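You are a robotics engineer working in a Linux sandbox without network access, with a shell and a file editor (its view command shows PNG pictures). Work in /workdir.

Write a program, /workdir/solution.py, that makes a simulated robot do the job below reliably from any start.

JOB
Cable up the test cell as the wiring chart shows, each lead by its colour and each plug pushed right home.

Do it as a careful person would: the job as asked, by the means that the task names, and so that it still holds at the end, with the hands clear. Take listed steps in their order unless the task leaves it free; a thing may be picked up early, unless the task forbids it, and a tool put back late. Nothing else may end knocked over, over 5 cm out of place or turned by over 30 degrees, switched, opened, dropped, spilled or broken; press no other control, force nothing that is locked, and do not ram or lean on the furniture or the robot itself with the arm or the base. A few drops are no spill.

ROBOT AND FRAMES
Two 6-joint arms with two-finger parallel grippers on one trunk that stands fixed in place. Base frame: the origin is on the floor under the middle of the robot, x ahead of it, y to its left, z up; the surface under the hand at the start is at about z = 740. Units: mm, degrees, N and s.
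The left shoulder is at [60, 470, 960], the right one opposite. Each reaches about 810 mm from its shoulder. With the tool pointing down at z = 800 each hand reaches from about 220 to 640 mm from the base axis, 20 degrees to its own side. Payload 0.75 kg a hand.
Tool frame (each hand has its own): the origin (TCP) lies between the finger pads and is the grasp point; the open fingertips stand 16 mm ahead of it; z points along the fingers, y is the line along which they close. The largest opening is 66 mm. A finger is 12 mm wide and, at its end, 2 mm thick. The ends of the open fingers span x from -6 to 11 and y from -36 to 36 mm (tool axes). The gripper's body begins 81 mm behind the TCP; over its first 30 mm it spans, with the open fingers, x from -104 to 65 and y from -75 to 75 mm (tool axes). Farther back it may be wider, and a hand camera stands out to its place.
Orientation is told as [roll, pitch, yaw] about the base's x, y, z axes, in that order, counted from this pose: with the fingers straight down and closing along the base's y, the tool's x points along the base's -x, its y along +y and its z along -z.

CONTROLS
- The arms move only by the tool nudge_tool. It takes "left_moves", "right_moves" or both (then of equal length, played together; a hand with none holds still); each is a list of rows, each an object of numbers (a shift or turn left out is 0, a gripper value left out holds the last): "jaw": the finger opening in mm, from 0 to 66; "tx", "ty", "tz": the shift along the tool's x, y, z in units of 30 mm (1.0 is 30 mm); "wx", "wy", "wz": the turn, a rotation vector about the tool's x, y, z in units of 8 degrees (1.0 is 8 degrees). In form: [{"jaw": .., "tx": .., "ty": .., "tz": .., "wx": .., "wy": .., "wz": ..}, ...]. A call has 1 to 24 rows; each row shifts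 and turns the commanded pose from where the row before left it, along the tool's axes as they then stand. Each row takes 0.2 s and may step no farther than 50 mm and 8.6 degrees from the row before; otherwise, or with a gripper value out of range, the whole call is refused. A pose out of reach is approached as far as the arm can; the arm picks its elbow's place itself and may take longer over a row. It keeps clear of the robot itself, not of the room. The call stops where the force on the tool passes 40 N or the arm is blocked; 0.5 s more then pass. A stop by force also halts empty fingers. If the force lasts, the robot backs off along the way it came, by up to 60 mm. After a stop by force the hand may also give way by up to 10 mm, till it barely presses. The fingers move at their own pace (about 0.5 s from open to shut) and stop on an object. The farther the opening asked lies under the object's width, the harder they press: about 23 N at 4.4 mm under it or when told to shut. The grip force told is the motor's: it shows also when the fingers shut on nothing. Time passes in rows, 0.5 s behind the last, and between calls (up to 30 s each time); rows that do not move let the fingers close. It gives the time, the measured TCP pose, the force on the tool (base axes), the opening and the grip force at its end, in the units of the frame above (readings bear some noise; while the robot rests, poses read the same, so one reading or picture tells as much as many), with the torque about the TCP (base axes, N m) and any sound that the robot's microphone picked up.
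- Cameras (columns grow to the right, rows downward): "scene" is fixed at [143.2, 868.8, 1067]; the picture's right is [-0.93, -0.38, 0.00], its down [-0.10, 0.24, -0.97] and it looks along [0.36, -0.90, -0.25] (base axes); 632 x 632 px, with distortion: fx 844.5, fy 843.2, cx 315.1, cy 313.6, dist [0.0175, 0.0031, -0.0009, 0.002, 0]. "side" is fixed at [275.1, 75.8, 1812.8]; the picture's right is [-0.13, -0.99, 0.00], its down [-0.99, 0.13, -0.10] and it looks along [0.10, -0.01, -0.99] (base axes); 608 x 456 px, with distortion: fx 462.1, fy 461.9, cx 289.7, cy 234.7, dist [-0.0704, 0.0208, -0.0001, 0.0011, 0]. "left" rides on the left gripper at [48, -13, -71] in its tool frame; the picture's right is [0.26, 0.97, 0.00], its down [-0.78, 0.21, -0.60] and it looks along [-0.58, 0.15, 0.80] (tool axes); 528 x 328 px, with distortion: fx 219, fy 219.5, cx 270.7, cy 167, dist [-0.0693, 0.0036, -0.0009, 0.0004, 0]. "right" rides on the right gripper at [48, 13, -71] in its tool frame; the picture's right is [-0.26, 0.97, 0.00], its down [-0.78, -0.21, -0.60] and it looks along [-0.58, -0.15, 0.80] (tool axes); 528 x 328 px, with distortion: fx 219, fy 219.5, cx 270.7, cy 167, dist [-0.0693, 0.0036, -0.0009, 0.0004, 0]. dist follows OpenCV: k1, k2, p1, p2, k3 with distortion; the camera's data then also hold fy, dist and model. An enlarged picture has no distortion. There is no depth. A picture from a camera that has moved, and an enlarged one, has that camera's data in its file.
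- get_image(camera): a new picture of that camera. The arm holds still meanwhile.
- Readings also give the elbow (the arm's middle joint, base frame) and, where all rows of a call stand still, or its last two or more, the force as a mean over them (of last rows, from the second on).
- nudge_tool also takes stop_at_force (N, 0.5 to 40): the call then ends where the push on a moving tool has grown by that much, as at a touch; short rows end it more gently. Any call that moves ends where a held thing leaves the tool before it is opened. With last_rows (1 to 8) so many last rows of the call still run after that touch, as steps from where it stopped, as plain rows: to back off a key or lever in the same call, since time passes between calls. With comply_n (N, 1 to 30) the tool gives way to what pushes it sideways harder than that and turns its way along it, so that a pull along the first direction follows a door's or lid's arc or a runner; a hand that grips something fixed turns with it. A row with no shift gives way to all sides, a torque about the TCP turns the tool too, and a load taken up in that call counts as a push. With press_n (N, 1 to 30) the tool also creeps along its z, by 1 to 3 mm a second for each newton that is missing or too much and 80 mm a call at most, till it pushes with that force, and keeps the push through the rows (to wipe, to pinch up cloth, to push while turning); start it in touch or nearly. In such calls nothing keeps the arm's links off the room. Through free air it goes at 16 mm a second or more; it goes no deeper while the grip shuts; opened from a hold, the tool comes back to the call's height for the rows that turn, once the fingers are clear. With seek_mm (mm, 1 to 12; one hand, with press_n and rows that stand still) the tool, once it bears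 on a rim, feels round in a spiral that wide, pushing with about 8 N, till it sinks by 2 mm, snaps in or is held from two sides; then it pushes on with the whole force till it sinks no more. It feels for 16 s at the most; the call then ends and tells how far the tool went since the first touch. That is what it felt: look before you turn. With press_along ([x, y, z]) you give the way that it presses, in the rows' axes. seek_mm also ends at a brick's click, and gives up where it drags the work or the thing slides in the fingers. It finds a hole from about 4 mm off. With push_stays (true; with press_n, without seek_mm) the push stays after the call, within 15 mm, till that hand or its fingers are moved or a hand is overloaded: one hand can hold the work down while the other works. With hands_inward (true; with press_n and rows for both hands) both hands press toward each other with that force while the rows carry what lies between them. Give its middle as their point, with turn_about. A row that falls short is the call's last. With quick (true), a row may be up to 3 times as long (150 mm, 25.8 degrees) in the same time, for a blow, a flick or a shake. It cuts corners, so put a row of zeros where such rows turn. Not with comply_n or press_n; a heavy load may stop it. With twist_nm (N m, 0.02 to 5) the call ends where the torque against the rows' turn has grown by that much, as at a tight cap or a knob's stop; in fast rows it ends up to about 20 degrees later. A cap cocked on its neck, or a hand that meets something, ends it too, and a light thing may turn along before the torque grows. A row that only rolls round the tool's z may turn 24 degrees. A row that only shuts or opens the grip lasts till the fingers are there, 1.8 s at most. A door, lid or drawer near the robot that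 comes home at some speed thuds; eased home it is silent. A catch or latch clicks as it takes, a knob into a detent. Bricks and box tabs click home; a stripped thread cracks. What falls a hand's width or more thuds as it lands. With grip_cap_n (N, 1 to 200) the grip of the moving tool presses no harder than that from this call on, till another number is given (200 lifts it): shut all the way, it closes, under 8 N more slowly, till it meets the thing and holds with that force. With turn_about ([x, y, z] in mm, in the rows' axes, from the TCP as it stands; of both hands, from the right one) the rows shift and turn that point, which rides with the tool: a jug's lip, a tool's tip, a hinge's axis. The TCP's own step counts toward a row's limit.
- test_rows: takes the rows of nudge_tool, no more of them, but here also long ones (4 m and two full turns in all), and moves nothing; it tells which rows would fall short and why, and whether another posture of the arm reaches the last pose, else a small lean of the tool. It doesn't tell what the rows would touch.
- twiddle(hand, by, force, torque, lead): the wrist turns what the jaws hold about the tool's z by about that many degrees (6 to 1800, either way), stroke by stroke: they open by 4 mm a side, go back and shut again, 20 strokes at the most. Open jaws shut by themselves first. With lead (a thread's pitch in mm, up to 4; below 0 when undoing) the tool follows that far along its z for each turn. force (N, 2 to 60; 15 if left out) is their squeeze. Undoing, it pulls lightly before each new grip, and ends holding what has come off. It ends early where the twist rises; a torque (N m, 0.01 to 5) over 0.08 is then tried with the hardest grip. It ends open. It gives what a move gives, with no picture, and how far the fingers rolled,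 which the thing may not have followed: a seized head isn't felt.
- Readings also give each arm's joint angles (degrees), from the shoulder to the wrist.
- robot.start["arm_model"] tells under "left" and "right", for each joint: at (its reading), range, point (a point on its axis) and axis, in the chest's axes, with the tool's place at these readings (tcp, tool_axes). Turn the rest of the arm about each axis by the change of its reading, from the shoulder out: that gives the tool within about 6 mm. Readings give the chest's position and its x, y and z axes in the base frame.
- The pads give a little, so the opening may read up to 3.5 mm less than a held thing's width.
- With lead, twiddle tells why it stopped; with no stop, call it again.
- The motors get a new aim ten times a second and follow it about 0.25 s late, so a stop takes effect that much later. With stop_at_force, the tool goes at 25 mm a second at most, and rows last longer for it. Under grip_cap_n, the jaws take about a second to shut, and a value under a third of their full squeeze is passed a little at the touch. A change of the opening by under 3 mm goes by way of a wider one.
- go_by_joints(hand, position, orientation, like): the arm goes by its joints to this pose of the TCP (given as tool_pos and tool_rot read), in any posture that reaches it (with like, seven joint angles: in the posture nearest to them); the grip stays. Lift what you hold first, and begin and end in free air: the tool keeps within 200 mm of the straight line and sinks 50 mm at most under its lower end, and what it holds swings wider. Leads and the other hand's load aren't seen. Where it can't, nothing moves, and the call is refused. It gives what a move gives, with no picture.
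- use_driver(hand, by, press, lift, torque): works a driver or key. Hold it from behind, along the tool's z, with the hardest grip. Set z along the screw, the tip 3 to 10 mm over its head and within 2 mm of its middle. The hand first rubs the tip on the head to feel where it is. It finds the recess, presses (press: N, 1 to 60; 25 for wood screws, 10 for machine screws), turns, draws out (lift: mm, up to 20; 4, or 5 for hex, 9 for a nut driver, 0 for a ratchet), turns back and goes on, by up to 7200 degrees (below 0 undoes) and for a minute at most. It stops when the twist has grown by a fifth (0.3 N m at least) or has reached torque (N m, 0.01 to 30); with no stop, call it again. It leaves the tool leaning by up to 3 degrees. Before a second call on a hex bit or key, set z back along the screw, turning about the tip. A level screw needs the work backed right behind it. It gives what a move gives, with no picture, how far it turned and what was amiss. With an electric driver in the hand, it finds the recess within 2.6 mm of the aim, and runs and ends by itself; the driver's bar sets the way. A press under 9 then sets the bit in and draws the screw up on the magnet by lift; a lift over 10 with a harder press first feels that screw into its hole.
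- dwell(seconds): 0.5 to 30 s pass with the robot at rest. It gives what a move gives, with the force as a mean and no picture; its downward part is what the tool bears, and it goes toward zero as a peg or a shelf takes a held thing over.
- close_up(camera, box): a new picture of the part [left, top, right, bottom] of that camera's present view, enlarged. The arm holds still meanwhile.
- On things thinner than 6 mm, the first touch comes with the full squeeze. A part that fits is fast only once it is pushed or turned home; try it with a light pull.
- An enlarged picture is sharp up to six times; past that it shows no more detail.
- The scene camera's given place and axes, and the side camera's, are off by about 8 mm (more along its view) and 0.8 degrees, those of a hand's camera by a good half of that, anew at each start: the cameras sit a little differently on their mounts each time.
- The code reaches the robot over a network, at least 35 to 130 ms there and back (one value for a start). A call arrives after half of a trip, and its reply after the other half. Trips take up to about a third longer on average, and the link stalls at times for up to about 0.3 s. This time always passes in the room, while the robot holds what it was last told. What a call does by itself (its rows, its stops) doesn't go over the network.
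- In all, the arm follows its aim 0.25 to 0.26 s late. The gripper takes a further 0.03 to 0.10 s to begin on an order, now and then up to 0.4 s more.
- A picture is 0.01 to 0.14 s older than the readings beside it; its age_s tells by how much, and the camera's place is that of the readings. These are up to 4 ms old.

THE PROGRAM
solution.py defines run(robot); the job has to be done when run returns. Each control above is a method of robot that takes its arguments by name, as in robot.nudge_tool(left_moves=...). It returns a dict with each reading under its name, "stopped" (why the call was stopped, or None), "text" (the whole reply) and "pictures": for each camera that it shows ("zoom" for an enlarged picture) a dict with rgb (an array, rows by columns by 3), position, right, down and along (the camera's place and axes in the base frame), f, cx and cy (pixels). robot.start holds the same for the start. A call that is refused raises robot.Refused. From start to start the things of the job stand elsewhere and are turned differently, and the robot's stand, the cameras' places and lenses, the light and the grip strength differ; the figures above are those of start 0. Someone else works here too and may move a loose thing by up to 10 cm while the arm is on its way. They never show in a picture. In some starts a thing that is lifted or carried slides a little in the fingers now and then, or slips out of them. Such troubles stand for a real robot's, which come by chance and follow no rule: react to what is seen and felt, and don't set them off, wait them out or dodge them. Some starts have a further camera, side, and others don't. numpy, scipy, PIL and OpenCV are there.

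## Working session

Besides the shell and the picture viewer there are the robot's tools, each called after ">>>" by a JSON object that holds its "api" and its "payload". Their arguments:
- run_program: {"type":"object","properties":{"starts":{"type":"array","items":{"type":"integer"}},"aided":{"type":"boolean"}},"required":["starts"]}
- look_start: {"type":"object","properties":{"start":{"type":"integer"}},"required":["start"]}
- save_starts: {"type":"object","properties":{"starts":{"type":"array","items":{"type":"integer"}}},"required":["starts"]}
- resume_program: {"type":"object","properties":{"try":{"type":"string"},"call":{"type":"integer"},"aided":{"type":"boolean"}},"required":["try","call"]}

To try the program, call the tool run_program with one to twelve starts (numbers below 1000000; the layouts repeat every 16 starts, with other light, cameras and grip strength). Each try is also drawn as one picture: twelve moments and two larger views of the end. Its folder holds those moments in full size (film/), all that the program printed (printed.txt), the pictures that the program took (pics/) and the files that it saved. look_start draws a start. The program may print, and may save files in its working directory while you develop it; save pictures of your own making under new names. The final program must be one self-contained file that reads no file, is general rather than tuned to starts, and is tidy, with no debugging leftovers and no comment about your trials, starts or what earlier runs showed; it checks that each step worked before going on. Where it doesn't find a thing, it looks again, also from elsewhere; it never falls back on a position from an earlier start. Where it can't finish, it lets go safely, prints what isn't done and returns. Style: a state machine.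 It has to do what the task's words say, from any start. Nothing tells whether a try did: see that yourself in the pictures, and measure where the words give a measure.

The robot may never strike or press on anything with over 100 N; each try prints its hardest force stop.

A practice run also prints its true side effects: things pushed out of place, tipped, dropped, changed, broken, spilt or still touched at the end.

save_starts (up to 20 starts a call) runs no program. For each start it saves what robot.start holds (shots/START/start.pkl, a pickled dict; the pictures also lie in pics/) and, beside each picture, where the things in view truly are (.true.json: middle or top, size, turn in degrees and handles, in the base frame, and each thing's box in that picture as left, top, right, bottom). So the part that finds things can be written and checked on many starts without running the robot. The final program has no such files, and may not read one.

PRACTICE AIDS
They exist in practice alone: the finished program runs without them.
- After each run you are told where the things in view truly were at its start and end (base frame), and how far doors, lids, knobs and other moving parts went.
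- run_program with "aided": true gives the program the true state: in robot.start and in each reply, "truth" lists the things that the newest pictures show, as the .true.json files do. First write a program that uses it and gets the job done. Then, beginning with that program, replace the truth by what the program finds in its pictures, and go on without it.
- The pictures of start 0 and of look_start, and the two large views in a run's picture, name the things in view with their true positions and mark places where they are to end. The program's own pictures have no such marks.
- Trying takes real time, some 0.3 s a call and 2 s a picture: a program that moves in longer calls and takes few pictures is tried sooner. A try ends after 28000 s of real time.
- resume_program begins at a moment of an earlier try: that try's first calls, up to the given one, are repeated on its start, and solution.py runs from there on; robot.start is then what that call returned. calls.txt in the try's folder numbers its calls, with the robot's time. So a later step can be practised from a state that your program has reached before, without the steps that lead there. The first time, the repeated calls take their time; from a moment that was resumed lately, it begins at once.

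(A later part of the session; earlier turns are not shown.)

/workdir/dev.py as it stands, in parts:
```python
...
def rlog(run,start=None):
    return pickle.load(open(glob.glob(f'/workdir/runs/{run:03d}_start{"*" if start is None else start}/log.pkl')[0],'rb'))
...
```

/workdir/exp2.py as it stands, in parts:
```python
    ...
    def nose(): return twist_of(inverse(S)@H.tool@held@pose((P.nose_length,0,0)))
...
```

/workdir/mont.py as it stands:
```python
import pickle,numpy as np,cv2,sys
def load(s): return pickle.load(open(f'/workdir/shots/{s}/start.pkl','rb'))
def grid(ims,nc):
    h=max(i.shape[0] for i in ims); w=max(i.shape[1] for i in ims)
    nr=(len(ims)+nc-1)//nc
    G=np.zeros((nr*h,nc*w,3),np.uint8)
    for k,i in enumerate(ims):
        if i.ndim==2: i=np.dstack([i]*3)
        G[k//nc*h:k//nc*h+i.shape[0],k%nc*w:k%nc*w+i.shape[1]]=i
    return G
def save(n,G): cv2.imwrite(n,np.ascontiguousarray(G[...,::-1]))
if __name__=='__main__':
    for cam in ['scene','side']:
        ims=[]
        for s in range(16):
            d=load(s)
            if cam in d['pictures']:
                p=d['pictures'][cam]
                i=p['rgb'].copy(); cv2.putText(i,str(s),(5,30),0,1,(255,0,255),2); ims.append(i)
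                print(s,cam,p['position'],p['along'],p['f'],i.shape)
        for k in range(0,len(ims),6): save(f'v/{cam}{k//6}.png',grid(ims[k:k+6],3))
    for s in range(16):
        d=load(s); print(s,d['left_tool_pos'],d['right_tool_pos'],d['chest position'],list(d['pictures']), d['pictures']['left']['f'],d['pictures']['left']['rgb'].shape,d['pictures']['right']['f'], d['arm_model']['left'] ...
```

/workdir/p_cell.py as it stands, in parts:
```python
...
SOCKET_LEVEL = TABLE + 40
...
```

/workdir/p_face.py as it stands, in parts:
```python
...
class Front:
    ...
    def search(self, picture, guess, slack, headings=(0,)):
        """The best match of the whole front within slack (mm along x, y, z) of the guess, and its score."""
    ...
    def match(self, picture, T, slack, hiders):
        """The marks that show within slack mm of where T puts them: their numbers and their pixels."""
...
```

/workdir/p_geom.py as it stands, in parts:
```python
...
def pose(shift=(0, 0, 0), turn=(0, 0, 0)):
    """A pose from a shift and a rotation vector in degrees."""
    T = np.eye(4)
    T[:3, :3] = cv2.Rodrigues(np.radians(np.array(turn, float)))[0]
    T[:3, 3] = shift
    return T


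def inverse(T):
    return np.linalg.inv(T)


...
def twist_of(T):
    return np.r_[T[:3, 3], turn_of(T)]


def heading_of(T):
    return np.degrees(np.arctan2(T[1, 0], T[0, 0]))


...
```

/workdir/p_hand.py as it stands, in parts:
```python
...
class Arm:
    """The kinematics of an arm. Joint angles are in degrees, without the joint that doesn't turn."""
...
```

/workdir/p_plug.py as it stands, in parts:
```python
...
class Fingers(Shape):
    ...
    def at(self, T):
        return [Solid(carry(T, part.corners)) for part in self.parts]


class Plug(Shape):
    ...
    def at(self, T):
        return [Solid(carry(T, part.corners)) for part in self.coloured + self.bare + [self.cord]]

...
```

```bash
cd /workdir && sed -n '/^\[2[34].\] approach green/,/^\[31[0-9]\] release/p' runs/024_start9/printed.txt | cut -c1-175 | head -120
```

```text
[240] approach green ('controller', 'ENABLE') t=35.9
   grip Grip(tilt=22, swivel=0, lean=0, height=4.5)
   [242] sightings [([-79.0, 72.0], 0, 1.29), ([-135.0, 77.0], 170, 0.86)]
   [242] plug 0.99 [435.76  58.4  748.04  -1.01   1.1  -11.96] in hand [ 20.48  -4.13 -67.6   -1.28   0.73  -0.  ] 
   grip Grip(tilt=22, swivel=0, lean=0, height=4.5)
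[242] grasp green  t=313.5
   [243] step to [416.  63. 786.] miss [ 0.25  1.11 -0.42  0.18  0.14 -0.24] F [-5.3  5.9  2.4] 26.0
   [244] plug 0.99 [435.38  60.05 747.55   0.68   0.93 -11.89] in hand [ -0.2    0.29 -24.07   0.42  -0.18   0.31] 
   [245] step to [415.  64. 773.] miss [ 0.03 -0.11 -0.11 -0.17 -0.06 -0.04] F [ 1.3 -2.   1.9] 26.0
   [246] adv to [415.  64. 761.] miss [-0.38  0.19 -0.29 -0.14  0.03 -0.04] F [-0.2  1.6  4.1] 26.0
   [247] plug 0.98 [434.18  59.41 747.     2.08   0.66 -12.01] in hand [-0.63 -0.91 -0.32  2.14 -0.12 -0.06] 
   [248] jaw 0 12.0 F [-4.1  6.2  4.6]
[248] carry green  t=321.8
   [249] step to [415.  64. 800.] miss [-0.11  1.87 -5.8   0.46  0.28 -0.13] F [ 2.3 -1.5 -6.3] 12.0
   [250] step to [430.  72. 800.] miss [ 0.24  0.91  0.06  0.01  0.16 -0.09] F [ 2.2 -2.  -4.1] 12.0
[250] sight green  t=325.2
   [251] step nose [-46.86 -10.23  -0.68] turn [-0.05 -0.03 -0.19] F [-7.   7.8  1.7] 12.0
   [252] plug 0.93 [462.38  55.09 779.69  -0.07  -0.41 -11.82] in hand [-1.08 -0.01 -0.06  0.02 -0.49  0.52] 
   [253] front controller [-0.74  5.07  0.35 -0.76 -0.61  0.7 ] 8 / 46
[253] align green  t=327.4
   [254] step nose [-25.92  -1.1   -0.26] turn [-0.06  0.19  0.05] F [-6.   7.7  1.8] 12.0
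   [255] front controller [-0.34  1.76  0.23  0.24 -0.06 -0.13] 7 / 46
   [256] adv nose [-15.96   1.85  -1.04] turn [0.21 0.36 0.09] F [-6.7  7.9  1.5] 12.0
   [257] plug 0.93 [495.65  66.69 779.32  -0.22  -0.12 -11.6 ] in hand [-1.23 -0.05  0.05  0.19 -0.36  0.42] 
   [258] front controller [-0.11  1.16 -0.08  0.19  0.01 -0.09] 3 / 46
   [259] adv nose [-7.91 -0.73 -0.86] turn [-0.01  0.01  0.12] F [-7.1  8.1  1.6] 12.0
   [260] adv nose [-3.66  1.53 -0.59] turn [ 0.16 -0.04  0.11] F [-6.9  7.6  1. ] 12.0
[260] push green ('controller', 'ENABLE') t=337.9
   [261] bear 0 nose [-1.9   0.46  0.09] [ 0.2 -0.   0.1] F [-8.6  6.   0.8] M [-0.14 -0.14 -0.1 ]
   [262] bear 0 nose [-0.95 -0.16  0.07] [ 0.2 -0.   0.1] F [-7.7  7.2  1.1] M [-0.16 -0.16 -0.07]
   [263] bear 3 nose [ 0.64 -0.79  0.39] [0.1 0.2 0.4] F [-7.1  2.6  2.4] M [0.15 0.2  0.12]
   [264] bear 3 nose [ 0.55 -0.84  0.29] [0.1 0.2 0.3] F [-11.8   5.    3.1] M [0.06 0.1  0.04]
   [265] bear 6 nose [ 0.67 -1.46 -0.61] [0.1 0.5 0.4] F [-11.4   5.2   2.6] M [0.21 0.3  0.14]
   [266] bear 0 nose [ 0.29 -2.83 -0.77] [-0.1  0.3  0.4] F [ 1.9 -0.7 -0.3] M [-0.14  0.   -0.01]
[266] withdraw green  t=344.9
   [267] step to [477.  67. 793.] miss [ 2.01 -0.78  0.41  0.   -0.31 -0.06] F [  9.1 -10.3  -4.9] 12.0
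[267] sight green  t=347.2
   [268] step nose [-44.62  -8.24  -0.16] turn [-0.13 -0.06  0.18] F [ 8.  -9.8 -4.5] 12.0
   [269] plug 0.95 [465.89  63.91 779.6   -0.37  -0.58 -11.37] in hand [-1.19 -0.02  0.01  0.14 -0.23  0.55] 
   [270] front controller [ 0.18 -3.51 -0.01 -0.49 -0.05 -0.33] 7 / 46
[270] align green  t=349.6
   [271] step nose [-26.55  -0.47   0.08] turn [0.1  0.   0.11] F [-5.6  8.1  1.4] 12.0
   [272] front controller [-0. -0. -0.  0.  0.  0.] 0 / 46
   [273] adv nose [-14.18   0.43  -0.36] turn [0.1  0.   0.11] F [-6.5  7.1  1.9] 12.0
   [274] plug 0.99 [496.79  62.83 779.89  -0.7   -0.58 -11.95] in hand [-1.3  -0.04  0.12  0.09 -0.19  0.5 ] 
   [275] front controller [-0. -0. -0.  0.  0.  0.] 0 / 46
   [276] adv nose [-8.    0.16  0.75] turn [0.11 0.04 0.06] F [-6.4  8.   1.8] 12.0
   [277] adv nose [-3.5   0.12 -0.61] turn [0.11 0.04 0.06] F [-7.8  8.   1.5] 12.0
[277] push green ('controller', 'ENABLE') t=358.1
   [278] bear 0 nose [-1.94 -0.48 -0.14] [0.1 0.1 0.1] F [-8.3  7.1  2.5] M [-0.1  -0.12 -0.08]
   [279] bear 0 nose [-0.02 -0.37 -0.36] [0.1 0.1 0.1] F [-5.5  3.4  2.4] M [-0.06 -0.09 -0.03]
   [280] bear 0 nose [ 0.21 -0.87 -0.34] [-0.1  0.3  0.1] F [-4.4  1.   2.8] M [0.17 0.09 0.09]
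   [281] bear 3 nose [ 0.01 -0.93 -0.54] [-0.1  0.3 -0.3] F [-9.   4.2  3.6] M [0.04 0.1  0.03]
   [282] bear 6 nose [ 0.13 -1.29 -0.7 ] [-0.3  0.1 -0. ] F [-6.3  0.   3.5] M [0.22 0.31 0.19]
   [283] bear 0 nose [-0.67 -2.96 -2.24] [-0.5  0.1 -0. ] F [ 5.3 -3.8 -3.2] M [0.07 0.02 0.01]
[283] withdraw green  t=364.9
   [284] step to [476.  64. 791.] miss [-0.29  0.25 -0.2  -0.06  0.12 -0.14] F [  8.7 -10.3  -3.9] 12.0
[284] sight green  t=367.1
   [285] step nose [-45.68 -10.75   0.23] turn [-0.15 -0.19 -0.13] F [ 7.2 -8.6 -4.7] 12.0
   [286] plug 0.94 [463.87  58.51 780.05  -1.04  -0.89 -12.16] in hand [-1.2  -0.03  0.03 -0.01 -0.25  0.48] 
   [287] front controller [-0.03 -0.19  0.05  0.1  -0.22 -0.3 ] 8 / 46
[287] align green  t=369.5
   [288] step nose [-26.14   0.84   0.14] turn [-0.3   0.01  0.  ] F [-6.   7.1  1.2] 12.0
   [289] front controller [-0. -0. -0.  0. -0. -0.] 0 / 46
   [290] adv nose [-13.86   0.35  -0.16] turn [-0.3   0.01  0.  ] F [-6.8  7.8  2.2] 12.0
   [291] plug 0.99 [497.11  62.67 780.01  -0.99  -0.98 -12.33] in hand [-1.25 -0.03  0.07  0.15 -0.35  0.45] 
   [292] front controller [-0. -0. -0.  0. -0. -0.] 0 / 46
   [293] adv nose [-8.65 -0.98  0.47] turn [ 0.2   0.07 -0.2 ] F [-5.5  7.7  1.7] 12.0
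   [294] adv nose [-3.53  0.77 -0.9 ] turn [ 0.11  0.1  -0.15] F [-7.3  7.3  2.7] 12.0
[294] push green ('controller', 'ENABLE') t=378.2
   [295] bear 0 nose [-1.68 -0.59  0.25] [ 0.1  0.1 -0.1] F [-9.1  6.2  1.9] M [-0.12 -0.17 -0.08]
   [296] bear 0 nose [-0.11 -0.75 -0.07] [ 0.1  0.1 -0.1] F [-9.6  6.7  2.3] M [-0.12 -0.14 -0.1 ]
   [297] bear 0 nose [ 0.11 -0.82 -1.36] [ 0.2  0.4 -0.1] F [-11.7   6.    1.7] M [-0.1  -0.12 -0.07]
   [298] bear 3 nose [ 0.19 -0.87 -1.39] [0.2 0.5 0.3] F [-14.2   7.6   2.8] M [-0.01 -0.07 -0.05]
   [299] bear 6 nose [ 0.47 -1.89 -1.46] [0.1 0.3 0.3] F [-9.1  2.2  2. ] M [0.18 0.17 0.12]
   [300] bear 0 nose [ 0.43 -3.06 -1.36] [-0.1  0.2  0.4] F [ 4.4 -4.9 -0.7] M [0.14 0.14 0.11]
[300] withdraw green  t=385.1
   [301] step to [476.  64. 792.] miss [ 0.56  0.27 -0.25 -0.17  0.05  0.11] F [  9.2 -10.   -4.6] 12.0
[301] sight green  t=387.5
   [302] step nose [-44.54  -9.45   0.28] turn [-0.13 -0.35 -0.29] F [ 7.9 -9.8 -3.7] 12.0
   [303] plug 0.94 [465.11  59.72 779.9   -0.86  -1.08 -12.56] in hand [-1.25 -0.02  0.06  0.03 -0.21  0.49] 
   [304] front controller [-0.2   0.07 -0.18  0.02 -0.05 -0.12] 8 / 46
[304] align green  t=389.9
   [305] step nose [-25.63   0.86   0.53] turn [-0.11 -0.16 -0.24] F [-5.4  6.5  2.3] 12.0
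   [306] front controller [-0.4   1.97 -0.01  0.18  0.12 -0.01] 7 / 46
   [307] adv nose [-14.83   0.54  -0.73] turn [-0.04  0.3   0.01] F [-7.   6.8  0.8] 12.0
   [308] plug 0.94 [496.62  65.   779.34  -1.88  -2.23 -12.96] in hand [-0.71  0.04 -0.41 -0.99 -2.05 -0.06] 
   [309] front controller [ 0.02  1.66  0.2   0.1   0.03 -0.03] 5 / 46
   [310] adv nose [-8.04  0.92 -0.04] turn [-0.06  0.34  0.18] F [-5.6  6.3  1.3] 12.0
   [311] adv nose [-4.05  1.48 -0.67] turn [-0.17  0.27  0.23] F [-8.3  7.3  1.8] 12.0
[311] push green ('controller', 'ENABLE') t=398.9
   [312] bear 0 nose [-2.96  2.08 -0.9 ] [ 0.1 -0.   0.1] F [-7.8  6.2  2.3] M [0.01 0.06 0.  ]
   [313] bear 3 nose [1.19 3.02 1.67] [ 0.  -0.1  0.1] F [-9.3  6.2  1.2] M [-0.08 -0.1  -0.1 ]
   [314] bear 3 nose [4.35 2.96 1.  ] [ 0.1 -0.   0.1] F [-6.3  3.   3.3] M [0.12 0.15 0.06]
   [315] bear 3 nose [6.28 3.08 0.88] [ 0.2 -0.   0.3] F [-15.7   8.6   4.5] M [-0.05 -0.12 -0.02]
   [316] bear 3 nose [7.16 3.11 0.74] [0.2 0.1 0.4] F [-17.5  10.1   4.2] M [-0.02 -0.07  0.03]
   [317] bear 6 nose [8.29 3.43 0.8 ] [0.2 0.2 0.6] F [-12.7   4.4   4.6] M [0.27 0.26 0.22]
   [318] bear 9 nose [10.25  3.74  0.76] [0.4 0.3 0.3] F [-20.1   8.6   3.5] M [ 0.08 -0.03  0.01]
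   [319] {} F [-17.9  14.1   3.1] gap 12.0 ['heard: snap'] 
   [319] bear 9 nose [12.36  3.9   0.53] [0.4 0.3 0.3] F [-20.5   9.9   3.5] M [ 0.02 -0.06  0.02]
   [320] bear 0 nose [12.3   3.42  0.55] [0.4 0.2 0.5] F [ 3.2 -2.6 -2.6] M [-0.15 -0.06  0.  ]
[320] release green  t=409.3
   [321] jaw 30.7 31.1 F [ 6.4 -6.8 -1. ]
   [322] step to [494.  70. 839.] miss [ 0.19  0.67  0.12 -0.2  -0.04 -0.18] F [ 9.4 -9.  -3.4] 31.1
[322] choose green  t=413.3
[322] find green  t=413.3
   [324] sightings [([-91.0, 167.0], 0, 1.24), ([-147.0, 162.0], -170, 0.77)]
[324] choose green  t=416.1
[324] approach green ('enabling switch', 'ENABLE') t=416.1
   grip Grip(tilt=22, swivel=0, lean=0, height=4.5)
   [326] sightings [([-97.0, 162.0], 0, 1.29), ([-153.0, 157.0], -170, 0.86)]
   [326] plug 0.97 [438.47 148.82 746.55  -2.07   1.36 -12.85] in hand [ 16.5   -5.41 -77.05  -2.2    1.56  -0.74] 
   grip Grip(tilt=22, swivel=0, lean=0, height=4.5)
[326] grasp green  t=418.9
   [327] step to [419. 153. 784.] miss [-1.73 -0.06 -1.25  0.1   0.14  0.33] F [-4.   4.4  3.2] 26.0
   [328] plug 0.99 [437.01 149.78 746.45  -3.66   2.2  -13.01] in hand [  0.58   1.06 -22.64  -3.93   0.5   -0.52] 
   [329] step to [417. 154. 772.] miss [ 0.9  -0.09  0.34  0.11 -0.01 -0.17] F [-3.4  2.8  3.8] 26.0
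   [330] adv to [417. 154. 760.] miss [ 0.27 -0.38  0.83 -0.03  0.45 -0.29] F [-2.9  3.6  3.9] 26.0
   [331] sightings [([-100.0, 162.0], -1, 1.23), ([-156.0, 162.0], 179, 0.89)]
   [331] plug 0.93 [436.82 149.83 745.96  -2.15   1.89 -12.96] in hand [-0.39  0.32 -1.36 -2.23 -0.58  0.37] 
```

```bash
cd /workdir && ls runs/024_start19; sed -n '255,275p;405,422p' runs/024_start19/calls.txt | cut -c1-220; grep -n "approach\|release" runs/024_start19/printed.txt | cut -c1-100
```

```text
calls.txt
film
film.png
log.pkl
pics
printed.txt
solution.py
255 328.2 s close_up
256 331.3 s nudge_tool
257 332.7 s nudge_tool
258 334.8 s nudge_tool
259 334.9 s close_up
260 336.3 s nudge_tool
261 338.4 s nudge_tool
262 343.0 s nudge_tool
263 345.0 s nudge_tool
264 345.0 s close_up
265 345.1 s close_up
266 347.9 s nudge_tool
267 348.0 s close_up
268 350.0 s nudge_tool
269 350.1 s close_up
270 350.1 s close_up
271 351.7 s nudge_tool
272 353.3 s nudge_tool
273 354.3 s nudge_tool
274 355.2 s nudge_tool
275 356.2 s nudge_tool
405 536.2 s close_up
406 538.4 s nudge_tool
407 538.5 s close_up
408 538.6 s close_up
409 540.2 s nudge_tool
410 540.3 s close_up
411 540.5 s close_up
412 542.6 s nudge_tool
413 544.5 s go_by_joints
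414 548.8 s nudge_tool
415 548.9 s close_up
416 549.1 s close_up
417 550.7 s nudge_tool
418 552.2 s nudge_tool
419 553.8 s nudge_tool
420 553.9 s close_up
421 554.1 s close_up
422 556.3 s nudge_tool
85:[63] approach yellow ('network switch', '2') t=74.8
173:[134] release yellow  t=158.2
180:[139] approach green ('controller', 'ENABLE') t=35.5
224:[174] release green  t=211.7
231:[178] approach red ('controller', 'STOP') t=218.6
275:[212] release red  t=267.1
282:[216] approach green ('enabling switch', 'ENABLE') t=275.2
326:[249] release green  t=317.5
330:[251] approach red ('stop station', 'STOP') t=321.4
372:[283] release red  t=365.5
376:[287] approach white ('cell camera', 'USB') t=167.4
420:[322] release white  t=419.1
427:[326] approach white ('controller', 'USB') t=426.8
469:[359] release white  t=471.0
473:[361] approach yellow ('controller', 'LAN') t=474.9
517:[397] release yellow  t=525.1
```

```bash
cd /workdir && cat > drift.py <<'E'
import re,sys,glob,numpy as np
np.set_printoptions(linewidth=200,suppress=True,precision=1)
num=lambda s:np.array(re.findall(r'-?\d+\.?\d*(?:e-?\d+)?',s),float)
for run in sys.argv[1:]:
  for d in sorted(glob.glob(f'runs/{int(run):03d}_start*')):
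    state=None;res={};last=None;nose=None;sock=None
    for l in open(d+'/printed.txt'):
        m=re.match(r'\[\d+\] (\w+) (\w*) ?(\(.*\))?',l)
        if m:
            state=m[1]
            if state=='approach': sock=(m[2],m[3][2:6])
            if state=='sight': last=None
            continue
        m=re.search(r'(?:step|adv) nose \[(.*?)\]',l)
        if m: nose=num(m[1])
        m=re.search(r'front [a-z ]+\[(.*?)\] (\d+) /',l)
        if m and state in('sight','align'):
            c=num(m[1]); ok=int(m[2])>=3
            if state=='align':
                r=res.setdefault(sock,[np.zeros(3),0,0,0])
                if ok and last is not None: r[0]+=c[:3]; r[1]+=nose[0]-last; r[2]+=1
                if not ok: r[3]+=1
            if ok: last=nose[0]
    print(d[5:],' '.join(f"{k[0][0]}{k[1][:2]}{np.degrees(r[0][1:]/max(r[1],1))}{'!'*r[3]}" for k,r in sorted(res.items())))
E
python3 drift.py 23 24; for d in runs/024_start*; do echo $d $(awk '/skew/{l=$0} /^\[[0-9]*\] find/{if(l)print l; l=""}' $d/printed.txt); done
```

```text
023_start0 gco[-0.1 -0.6] gen[-0.1 -0.8] rco[-2.  -1.8]! rst[1.6 1.4] wce[ 1.6 -1.3] wco[ 0.6 -0.7] yco[1.  0.2]!! yne[1.2 0.4]
023_start12 gco[0.2 0. ] gen[ 1.  -0.5] rco[ 0.4 -0.4]!! rst[ 1.  -1.1]!!!!!!!!!!!!!!!!!!!!!!!!!! wce[ 0.2 -0.2] wco[0.2 0.4] yco[0.  0.7]! yne[0.4 1.6]!
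023_start8 gco[2.1 0.2] gen[ 1.7 -0.1] rco[1.4 0.9]! rst[ 0.9 -0.1]!!!!!!!!!!!!!!!!!!! wce[1.5 0.5] wco[1.2 1.9] yco[0.3 0.4] yne[-0.  -0.3]
023_start9 wce[-3.6 -0.9] wco[-0.6 -0.5] yco[0.3 0. ] yne[-3.2  0.9]!
024_start10 gco[0.9 0.5] gen[-0.1 -0.2] rco[-0.3 -0. ] rst[-0.5  0.6] wce[ 1.9 -0.7] wco[-0.5 -0.9] yco[-0.2  0.8]! yne[-0.3 -0.4]!
024_start11 gco[-1.2 -0.6] gen[ 0.5 -0.3] rco[-0.8 -1.9]! rst[-0.1  0.9] wce[-3.3 -2.1] wco[-0.9  0.6] yco[1.  1.5]! yne[-1.5 -1.5]
024_start13 gco[-0.4 -0.9] gen[ 0.  -0.7] rco[ 0.4 -1.5]! rst[-0.5  1.3] wce[ 1.3 -0.4] wco[ 0.3 -0.1] yco[0.  0.6]! yne[-0.6  0.1]
024_start14 gco[-0.5  1.5] gen[-0.7 -1. ] rco[0.5 0.5]! rst[-0.3 -0.6]! wce[0.  0.5] wco[ 0.3 -0.4] yco[0.9 0.3]! yne[-0.1 -0.3]
024_start15 gco[0.7 0.5] gen[0.7 0.5] rco[1.2 0.7]! rst[ 1.1 -1. ]! wce[ 1.2 -0.2] wco[0.7 0. ] yco[ 0.4 -0.1]! yne[ 0.1 -0.4]
024_start17 gco[-0.8  0.9] gen[-0.1  0. ] rco[0.3 1.3]! rst[-0.3 -0.3]! wce[ 2.2 -0.9] wco[ 1.6 -0.1] yco[0.1 0.8]! yne[ 2.5 -0.4]!
024_start19 gco[-0.9 -0.5] gen[-0.7  0.2] rco[-1.3 -1.4] rst[-0.8 -0.5]! wce[-2.3  0.4] wco[ 1.1 -0.9] yco[0.8 0.6] yne[-1.   0.8]
024_start9 gco[6.2 0.3]!!!! gen[ 6.2 -0.3]!!!! rco[ 5.2 -0.2]!!!!! rst[5.4 0.3]!!!! wce[-0.9 -0.8] wco[-0.2 -1.4] yco[-0.2 -0.3]! yne[1.  1.6]!
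runs/024_start10 skew [ 0.49 -0.01 -1.61 1.45 -0.75 0.79] skew [ 1.03 -0.04 -0.21 -0.35 0.75 -0.26]
runs/024_start11 skew [ 3.67 -0.62 -3.65 4.1 -1. -5.36] skew [-1.77 -0.43 3.42 2.97 0.47 2.33]
runs/024_start13 skew [ 2.14 -0.34 -2.35 2.77 -0.07 -4.17] skew [-3.14 -0.05 0.07 -0.1 -0.9 1.48]
runs/024_start14 skew [-4.16 -0.62 1.59 -0.89 -0.78 1.34] skew [-1.01 -0.16 0.65 0.68 0.22 1.08]
runs/024_start15 skew [-1.44 0.12 1.54 0.1 0.52 0.43] skew [-1.02 0.02 0.33 0.31 -0.38 -3.21]
runs/024_start17 skew [-1.42 0.34 -1.24 0.75 -1.4 0.85] skew [-1.42 -0.04 -1.29 -1.39 -0.96 -4.51]
runs/024_start19 skew [ 1.61 0.14 -2.52 2.27 -1.08 -1.9 ] skew [ 7.95 -0.22 -1.45 0.01 2.57 -0.13]
runs/024_start9 skew [14.5 1.87 -0.65 1.3 3.81 -4.53] skew [ 4.36 0.51 -1.7 -1.32 1.72 4.1 ]
```

```bash
cd /workdir && wc -l ba.py && cat ba.py | head -70; python3 - <<'E'
import pickle,json
s=pickle.load(open('shots/0/start.pkl','rb')); print(json.dumps(s['arm_model']['left'])[:1500])
E
```

```text
50 ba.py
from faces5 import *
from scipy.optimize import least_squares
OUT=pickle.load(open('fmodels.pkl','rb'))
PL={'r0':(487,315,-40),'r1':(429,246,-40),'g0':(500,170,-24),'g1':(464,88,-24),'w0':(466,1,-16),'w1':(441,-85,-16),'y0':(410,-228,-38),'y1':(355,-299,-38)}
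COL={'r':('red','round'),'g':('green','round'),'w':('white','usb'),'y':('yellow','lan')}
obs=[];cams={}
for side,k,n,d in log:
    p=Picture(d);cams[(side,k)]=p.pose
    if n in PL:
        col,kind=COL[n[0]];P=PLUGS[kind]
        t=cv2.GaussianBlur(tint(p,col),(0,0),10);_,_,_,at=cv2.minMaxLoc(t);r=p.rays(at)[0];best=(-1,)
        for dz in(-10,0,10):
          for dx in (-4,0,4):
            T,q=P.refine(col,[p],pose(p.eye+r*(747+dz-p.eye[2])/r[2],(0,0,PL[n][2]))@pose(-P.grip+[dx,0,0]),(20,20,20,4,4,10),(4,4,3,2,1.5,1,.6))
            if q>best[0]: best=(q,T)
        print(side,k,n,round(best[0],2),twist_of(best[1]))
        if best[0]>.85: obs.append(((side,k),n,inverse(p.pose)@best[1],P,col,p))
    else:
        nm=n.rstrip('AB')
        for tag,T in OUT[nm][1]:
            if tag==(side,k,n): obs.append(((side,k),nm,T,None,None,p))
Fs={n:build(OUT[n][0]) for n in OUT}
data=[]
for c,n,T,P,col,p in obs:
    W=p.pose@T
    if P is None:
        k,px=Fs[n].match(p,W,1);data.append((np.c_[np.zeros(len(k)),Fs[n].marks[k,:2]],px,np.hypot(.08*p.f/np.linalg.norm(T[:3,3]),.12)))
    else: data.append(P.edges(p,col,W,.7)[:4])
ck=list(cams);dk=list(Fs);pk=sorted(set(o[1] for o in obs if o[3] is not None));kinds=list(PLUGS)
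def un(x):
    C={c:cams[c]@pose(x[6*i:6*i+3],x[6*i+3:6*i+6]) for i,c in enumerate(ck)};x=x[6*len(ck):]
    O={n:pose((G0[n][0]+x[5*i],G0[n][1]+x[5*i+1],780+x[5*i+2]),(0,0,-10+x[5*i+3])) for i,n in enumerate(dk)};S={n:1+x[5*i+4]/100 for i,n in enumerate(dk)};x=x[5*len(dk):]
    for i,n in enumerate(pk):
        P=PLUGS[COL[n[0]][1]];O[n]=pose((PL[n][0]+x[6*i],PL[n][1]+x[6*i+1],740+P.height/2+x[6*i+2]),(0,0,PL[n][2]+x[6*i+5]))@pose(turn=(x[6*i+3],x[6*i+4],0))@pose(((38-P.nose_length)/2,0,0))
    pr=(x[:6*len(pk)].reshape(-1,6)/[.3,.3,.3,3,1,.4]).ravel();x=x[6*len(pk):]
    for n in pk: S[n]=1+x[kinds.index(COL[n[0]][1])]/100
    return C,O,S,pr
def res(x):
    C,O,S,pr=un(x);r=[pr*3,x[-3:]*.1]
    for (c,n,T,P,col,p),d in zip(obs,data):
        W=p.pose@inverse(C[c])@O[n];uv=p.project(carry(W,d[0]*S[n]))
        r.append((uv-d[1]).ravel()/d[2] if P is None else ((uv-d[1])*d[2]).sum(1)/d[3])
    return np.concatenate(r)
x=np.zeros(6*len(ck)+5*len(dk)+6*len(pk)+3)
x=least_squares(res,x,max_nfev=15).x;s=least_squares(res,x,loss='cauchy',f_scale=2,max_nfev=30);C,O,S,pr=un(s.x)
sd=np.sqrt(np.diag(np.linalg.inv(s.jac.T@s.jac)))
print('rms',np.sqrt((s.fun**2).mean()))
for i,n in enumerate(dk): print(n,twist_of(O[n]),round(S[n],4),sd[6*len(ck)+5*i+4].round(2))
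print(s.x[-3:],sd[-3:],pr.reshape(-1,6))
for c in ck: print(c,twist_of(inverse(cams[c])@C[c]),turn_of(C[c]@inverse(cams[c])))
{"at": [39.35, 17.44, 0.0, 79.8, 0.08, 83.76, 39.16], "range": [[-175.0, 175.0], [-104.0, 70.0], [0.0, 0.0], [2.0, 178.0], [-175.0, 175.0], [-105.0, 126.0], [-175.0, 175.0]], "point": [[60.0, 470.0, -48.1], [60.0, 470.0, 0.0], [60.0, 470.0, 0.0], [173.5, 377.0, 268.4], [326.9, 251.2, 243.2], [403.6, 188.3, 230.6], [402.1, 189.3, 125.8]], "axis": [[0.0, 0.0, -1.0], [0.6341, 0.7733, 0.0], [0.0, 0.0, 0.0], [0.6341, 0.7733, 0.0], [-0.7671, 0.629, 0.126], [0.6339, 0.7734, -0.0014], [0.0144, -0.01, 0.9998]], "slides": [false, false, false, false, false, false, false], "tcp": [400.8, 190.3, 30.8], "tool_axes": [[-0.9999, 0.0023, 0.0136], [0.0025, 0.9999, 0.01], [-0.0136, 0.01, -0.9999]]}
```

```bash
cd /workdir && cat > cal1.py <<'E'
from dev import *
S0=pickle.load(open('shots/0/start.pkl','rb'))
def arm_for(start,side):
    try: s=pickle.load(open(f'shots/{start}/start.pkl','rb'))
    except Exception: s=S0
    chest=pose(s["chest position"]); chest[:3,:3]=np.transpose(s["chest axes"]); return Arm(s['arm_model'][side],chest)
def data(run,start,side):
    L=rlog(run,start); st=L['steps']; out=[]
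    for tag,n,k in L['log']:
        if tag!='front' or len(k['marks'])<3: continue
        s=[s for s in st if s['n']<=k['pic']['n']]
        if not s or s[-1]['side']!=side: continue
        s=s[-1]
        out.append(dict(n=k['pic']['n'],name=k['name'],state=k['state'],read=s['read'],joints=s['joints'],rel=inverse(k['tool'])@k['T'],about=k['about'],marks=len(k['marks']),ways=s['ways'],F=s['F']))
    return out
def fit(D,arm,model,prior=None):
    names=sorted({d['name'] for d in D})
    def true(d,x):
        T=d['read']
        if 'J' in model: T=arm.at(d['joints']+x[6:12])[0]
        if 'S' in model: T=T@pose(x[:3],x[3:6])
        return T
    def places(x): return {n:pose((*p[:2],SOCKET_LEVEL),(0,0,p[2])) for n,p in zip(names,x[12:].reshape(-1,3))}
    def miss(d,x,P=None):
        P=P or places(x); A=pose((0,d['about'],0)); return twist_of(inverse(P[d['name']]@A)@true(d,x)@d['rel']@A)
    def errors(x):
        P=places(x); return np.concatenate([x[:12]/(prior or (6,6,6,6,6,6,3,3,3,6,6,6)),*[miss(d,x,P)/(1.5,1,1,.7,1.5,1.2) for d in D]])
    lat={d['name']:d['read']@d['rel'] for d in D}
    x=np.concatenate([np.zeros(12),*((*lat[n][:2,3],heading_of(lat[n])) for n in names)])
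    x=least_squares(errors,x,loss='soft_l1').x
    return x,places(x),miss
if __name__=='__main__':
  for run,start in ((23,9),(23,0),(23,8),(23,12),(20,2),(20,4),(20,6)):
    for side in ('left','right'):
        arm=arm_for(start,side); D=data(run,start,side); Sv=[d for d in D if d['state']=='survey'][:14]; O=[d for d in D if d['state']!='survey']
        print(run,start,side,len(Sv),len(O),'fk check',np.abs(twist_of(inverse(arm.at(Sv[0]['joints'])[0])@Sv[0]['read'])).max().round(2))
        for model in ('S','J','JS'):
            x,P,miss=fit(Sv,arm,model); m=np.array([miss(d,x) for d in Sv]); o=np.array([miss(d,x) for d in O] or [np.zeros(6)])
            print('  ',model.ljust(2),'rms',np.sqrt((m**2).mean(0)).round(1),'other',np.sqrt((o**2).mean(0))[:3].round(1),'x',x[:12].round(1),'head',[round(heading_of(p)) for p in P.values()])
E
ls shots; python3 cal1.py
```

```text
0
1
10
11
12
13
14
15
2
3
4
5
6
7
8
9
23 9 left 14 0 fk check 0.0
   S  rms [0.9 5.5 0.4 2.2 0.5 0.3] other [0. 0. 0.] x [12.7 -1.9  1.1 -1.   3.3 -6.8 -0.   0.   0.  -0.   0.  -0. ] head [-11, -9, -9]
   J  rms [0.4 0.4 0.3 0.4 0.3 0. ] other [0. 0. 0.] x [ 0.   0.   0.   0.   0.   0.  -0.  -0.7  1.2  4.9  2.4  3.5] head [-9, -8, -8]
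   JS rms [0.3 0.2 0.3 0.1 0.3 0. ] other [0. 0. 0.] x [ 0.3  0.  -2.6  0.9 -0.4 -1.3 -0.  -0.4  1.1  5.   2.7  1.3] head [-10, -9, -9]
23 9 right 9 18 fk check 0.0
   S  rms [1.  2.6 0.4 1.2 0.7 0.4] other [1.2 1.5 0.8] x [10.2 -0.9 -5.3  0.7  2.2  5.8  0.   0.   0.  -0.  -0.  -0. ] head [-10, -10, -10]
   J  rms [0.3 0.3 0.6 0.2 0.4 0.2] other [0.6 1.2 0.8] x [ 0.   0.   0.   0.   0.   0.   0.  -0.4  0.2  2.8 -0.3  2.6] head [-9, -8, -9]
   JS rms [0.2 0.1 0.4 0.1 0.4 0.1] other [0.3 0.5 0.8] x [-1.   0.3  2.5 -0.4  0.1  0.8  0.  -0.5 -0.2  3.2 -0.   0.8] head [-8, -8, -8]
23 0 left 9 17 fk check 0.0
   S  rms [0.7 2.7 3.2 0.9 1.  0.4] other [1.1 1.7 1. ] x [ 5.2  4.2 -4.4  0.8  1.1 -3.2 -0.  -0.   0.  -0.  -0.  -0. ] head [-7, -6, -7]
   J  rms [0.3 0.4 0.6 0.3 0.3 0.2] other [0.9 1.2 0.8] x [ 0.   0.   0.   0.   0.   0.   0.  -0.4  0.5  2.2 -1.1  0.7] head [-8, -7, -7]
   JS rms [0.4 0.2 0.4 0.2 0.3 0.1] other [0.8 0.3 1. ] x [-0.   1.6  2.6  0.6  0.3  0.2  0.  -0.6  0.2  2.5 -0.8 -0.2] head [-9, -8, -8]
23 0 right 9 20 fk check 0.0
   S  rms [1.3 0.5 0.4 0.4 1.4 0.1] other [2.  1.3 0.8] x [ 3.2  5.  -5.9 -2.7  0.8 -4.  -0.   0.  -0.  -0.  -0.  -0. ] head [-8, -8, -8]
   J  rms [0.1 0.1 0.1 0.1 0.4 0.1] other [0.6 0.2 0.3] x [ 0.   0.   0.   0.   0.   0.  -0.  -0.1  0.1 -0.7 -2.4 -3.1] head [-9, -9, -9]
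   JS rms [0.1 0.1 0.1 0.1 0.4 0.1] other [0.6 0.2 0.3] x [ 0.5  0.  -0.3 -0.1  0.2 -1.5  0.  -0.   0.  -0.8 -2.2 -1.5] head [-9, -9, -9]
23 8 left 9 30 fk check 0.0
   S  rms [1.1 1.3 1.6 0.7 0.7 0.1] other [1.5 0.8 0.9] x [-1.2 -0.7  4.7 -1.2  0.4  0.8 -0.  -0.   0.   0.   0.  -0. ] head [-7, -7, -7]
   J  rms [0.4 0.3 0.1 0.3 0.2 0. ] other [1.3 0.4 0.4] x [ 0.   0.   0.   0.   0.   0.  -0.  -0.2  0.6  0.2  1.  -1.3] head [-8, -7, -7]
   JS rms [0.4 0.2 0.1 0.1 0.2 0. ] other [1.1 0.3 0.4] x [ 0.   0.8 -1.4  0.5 -0.4  0.9  0.  -0.1  0.7  0.4  1.2 -0.9] head [-8, -8, -8]
23 8 right 9 16 fk check 0.0
   S  rms [0.9 1.2 1.  0.8 0.8 0.2] other [1.  1.5 1.2] x [-9.9 -0.2  3.7 -0.3 -1.8 -3.5  0.   0.  -0.  -0.   0.  -0. ] head [-8, -8, -8]
   J  rms [0.2 0.1 0.4 0.1 0.4 0.1] other [0.3 0.4 0.4] x [ 0.   0.   0.   0.   0.   0.   0.  -0.2  0.2 -2.1  0.5 -1.4] head [-9, -9, -9]
   JS rms [0.1 0.1 0.3 0.1 0.3 0.1] other [0.4 0.2 0.4] x [ 1.  -0.7 -0.7  0.2  0.  -0.5 -0.  -0.2  0.3 -2.3  0.4 -0.5] head [-9, -9, -9]
23 12 left 9 31 fk check 0.0
   S  rms [0.4 1.  1.1 0.2 0.5 0.1] other [1.5 0.8 0.7] x [-2.2 -1.1  2.3  0.1 -0.3 -0.4  0.   0.   0.   0.   0.  -0. ] head [-8, -8, -8]
   J  rms [0.4 0.2 0.1 0.2 0.3 0.1] other [1.6 0.3 0.4] x [ 0.   0.   0.   0.   0.   0.   0.  -0.2  0.5 -0.9  0.1  1.7] head [-8, -7, -7]
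   JS rms [0.4 0.1 0.1 0.2 0.2 0. ] other [1.5 0.3 0.4] x [ 1.   1.  -1.   0.4 -0.1 -0.7  0.  -0.1  0.3 -0.7  0.3  0.7] head [-8, -7, -7]
23 12 right 9 23 fk check 0.0
   S  rms [0.6 0.9 0.7 0.3 0.9 0.1] other [0.8 0.7 0.5] x [-6.4 -0.8  3.7  0.4 -1.1  1.9 -0.   0.   0.  -0.  -0.  -0. ] head [-8, -8, -8]
   J  rms [0.1 0.1 0.2 0.1 0.3 0.1] other [0.4 0.3 0.4] x [ 0.   0.   0.   0.   0.   0.   0.  -0.   0.1 -1.   0.7  2.9] head [-9, -9, -9]
   JS rms [0.1 0.1 0.2 0.1 0.3 0.1] other [0.4 0.3 0.4] x [ 0.4 -0.  -0.7 -0.1  0.1  1.5  0.  -0.   0.1 -1.1  0.8  1.5] head [-9, -9, -9]
20 2 left 9 11 fk check 0.0
   S  rms [1.2 1.3 2.5 0.4 0.9 0.1] other [1.6 0.5 1.2] x [-4.   0.6  5.5 -0.8  0.1  2.9 -0.  -0.   0.   0.   0.   0. ] head [-8, -7, -7]
   J  rms [0.3 0.3 0.2 0.3 0.3 0.1] other [0.8 0.6 0.3] x [ 0.   0.   0.   0.   0.   0.  -0.  -0.3  0.8 -0.7  1.  -1.9] head [-7, -7, -7]
   JS rms [0.4 0.2 0.2 0.1 0.3 0.1] other [0.9 0.1 0.2] x [-0.6  0.9  0.8  0.4  0.   1.3 -0.  -0.3  0.6 -0.6  1.2 -1.3] head [-8, -7, -7]
20 2 right 9 12 fk check 0.0
   S  rms [0.8 1.1 0.5 1.1 0.6 0.2] other [1.  1.6 1. ] x [10.3 -1.  -4.8  1.2  1.9 -0.7  0.  -0.  -0.  -0.  -0.   0. ] head [-10, -10, -10]
   J  rms [0.2 0.3 0.2 0.1 0.4 0.1] other [0.4 0.3 0.5] x [ 0.   0.   0.   0.   0.   0.  -0.  -0.2  0.   2.4 -0.1 -3.7] head [-8, -8, -8]
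   JS rms [0.2 0.3 0.2 0.1 0.4 0.1] other [0.4 0.2 0.5] x [-0.6 -0.2  0.3 -0.1 -0.  -2.   0.  -0.2  0.   2.5 -0.1 -2. ] head [-8, -8, -8]
20 4 left 9 16 fk check 0.0
   S  rms [0.8 1.9 2.3 0.7 0.7 0.2] other [0.8 1.1 2. ] x [ 7.8  1.9 -4.5  0.8  1.1 -0.4  0.   0.   0.  -0.   0.   0. ] head [-8, -7, -7]
   J  rms [0.3 0.3 0.2 0.3 0.3 0. ] other [0.7 0.5 0.4] x [ 0.   0.   0.   0.   0.   0.   0.  -0.2  0.6  1.6 -1.2 -1.3] head [-8, -8, -8]
   JS rms [0.3 0.1 0.2 0.2 0.3 0. ] other [0.6 0.3 0.5] x [ 0.6  0.2 -2.3  0.5 -0.2  0.8 -0.  -0.   0.5  1.8 -0.9 -0.8] head [-9, -8, -8]
20 4 right 9 21 fk check 0.0
   S  rms [0.6 0.4 0.7 0.1 0.5 0.1] other [1.1 0.3 0.8] x [-1.5 -2.6  1.3  0.6 -0.1 -1.3 -0.  -0.  -0.   0.  -0.  -0. ] head [-9, -9, -9]
   J  rms [0.1 0.3 0.3 0.1 0.4 0.1] other [0.5 0.5 0.2] x [ 0.   0.   0.   0.   0.   0.  -0.  -0.4  0.6 -0.   0.4 -1.4] head [-9, -9, -9]
   JS rms [0.1 0.3 0.3 0.1 0.4 0.1] other [0.6 0.4 0.3] x [-0.1  0.1  0.2 -0.1  0.1 -0.8 -0.  -0.4  0.5  0.   0.5 -0.8] head [-9, -8, -9]
20 6 left 9 15 fk check 0.0
   S  rms [1.2 2.6 0.7 1.4 0.6 0.4] other [1.3 1.8 1.1] x [ 0.4 -4.5  4.  -1.8  1.3 -5.2 -0.   0.   0.  -0.   0.  -0. ] head [-7, -6, -6]
   J  rms [0.3 0.3 0.4 0.4 0.2 0.1] other [0.9 1.1 0.4] x [ 0.   0.   0.   0.   0.   0.   0.  -0.3  0.5  1.9  1.5  2.6] head [-8, -7, -7]
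   JS rms [0.3 0.1 0.3 0.2 0.2 0.1] other [0.9 0.2 0.4] x [ 0.5  2.   1.3  0.8  0.1 -0.7  0.  -0.4  0.2  2.2  2.   0.7] head [-9, -8, -8]
20 6 right 9 23 fk check 0.0
   S  rms [2.2 0.9 1.  0.8 1.4 0.1] other [1.2 1.4 0.7] x [ 0.8  3.3 -5.  -3.4 -0.3 -0.6  0.  -0.  -0.  -0.  -0.  -0. ] head [-8, -8, -8]
   J  rms [0.1 0.1 0.2 0.1 0.4 0.1] other [0.7 0.2 0.2] x [ 0.   0.   0.   0.   0.   0.  -0.   0.1 -0.2 -1.6 -2.5  1.4] head [-9, -9, -9]
   JS rms [0.1 0.1 0.2 0.1 0.4 0.1] other [0.6 0.2 0.2] x [ 0.3 -0.  -0.8 -0.  -0.1  0.8 -0.   0.2 -0.1 -1.7 -2.5  0.8] head [-9, -9, -9]
```

```bash
cd /workdir && sed -n '366,380p' runs/024_start19/printed.txt | cut -c1-180; sed -n '280,290p' runs/024_start19/calls.txt; ls runs/024_start19/pics | tail -5; ls runs/024_start19/pics | wc -l; grep -h "SEAT" runs/024_start*/printed.txt | sed 's/.*in hand \[\([^]]*\)\].*/\1/' | awk '{printf "%s ",$3} NR%8==0{print ""}'
```

```text
   [279] bear 6 nose [ 7.58  0.01 -0.52] [ 0.1  0.2 -0.1] F [-17.3   0.9   3.4] M [-0.04 -0.17  0.  ]
   [280] bear 9 nose [ 8.32 -0.14 -0.42] [ 0.1  0.2 -0. ] F [-21.4   1.4   2.7] M [-0.05 -0.14 -0.02]
   [281] bear 12 nose [ 8.63 -0.18 -0.42] [0.  0.2 0. ] F [-19.8   0.8   2.8] M [0.15 0.25 0.04]
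   [282] {} F [-18.4   5.   -0.1] gap 11.8 ['heard: snap'] 
   [282] bear 15 nose [12.01 -0.09 -0.25] [ 0.  -0.1  0. ] F [-18.9   2.2  -0.2] M [0.04 0.35 0.11]
   [283] bear 0 nose [12.1   0.17 -0.14] [ 0.  -0.3 -0.1] F [-1.3  1.1 -0.1] M [-0.17 -0.27  0.  ]
[283] release red  t=365.5
   [284] jaw 30.7 30.6 F [-0.7  0.1 -1.3]
   [285] step to [546. 332. 837.] miss [ 0.09  0.33 -0.75  0.11  0.08 -0.17] F [ 9.8 -3.8 -4.6] 30.6
[285] choose red  t=369.4
[287] approach white ('cell camera', 'USB') t=167.4
   grip Grip(tilt=22, swivel=0, lean=0, height=4.5)
   [289] sightings [([-109.0, -80.0], 20, 1.27)]
   [289] plug 1.0 [401.29 -60.23 743.76  -1.26   0.4   15.3 ] in hand [ 24.15   1.42 -74.49  -1.05   0.55   3.62] 
   grip Grip(tilt=22, swivel=0, lean=0, height=4.5)
280 361.6 s nudge_tool
281 362.8 s nudge_tool
282 363.9 s nudge_tool
283 365.5 s nudge_tool
284 366.9 s nudge_tool
285 369.4 s nudge_tool
286 372.2 s nudge_tool
287 373.6 s go_by_joints
288 377.6 s nudge_tool
289 377.6 s close_up
290 380.6 s nudge_tool
471_zoom.png
473_zoom.json
473_zoom.png
474_zoom.json
474_zoom.png
262
-37.79 -35.9 -43.48 -44.24 -41.83 -40.13 -40.36 -39.24 
-37.82 -37.51 -42.66 -45.54 -39.49 -40.41 -38.98 -39.58 
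-39.6 -37.58 -44.26 -43.57 -38.58 -39.03 -41.06 -41. 
-40.08 -39.22 -41.42 -42.67 -41.75 -39.1 -38.58 -41.32 
-36.16 -37.15 -43.86 -42.52 -45.28 -46.37 -39.83 -42.27 
-45.87 -40.44 -40.93 -40.82 -40.61 -41.16 -42.38 -41.49 
-46.85 -42.82 -40.62 -40.09 -33.5 -28.07 -31.94 -34.08 
-39.41 -42.59 -42.32 -41.77 -40.49 -38.59 
```

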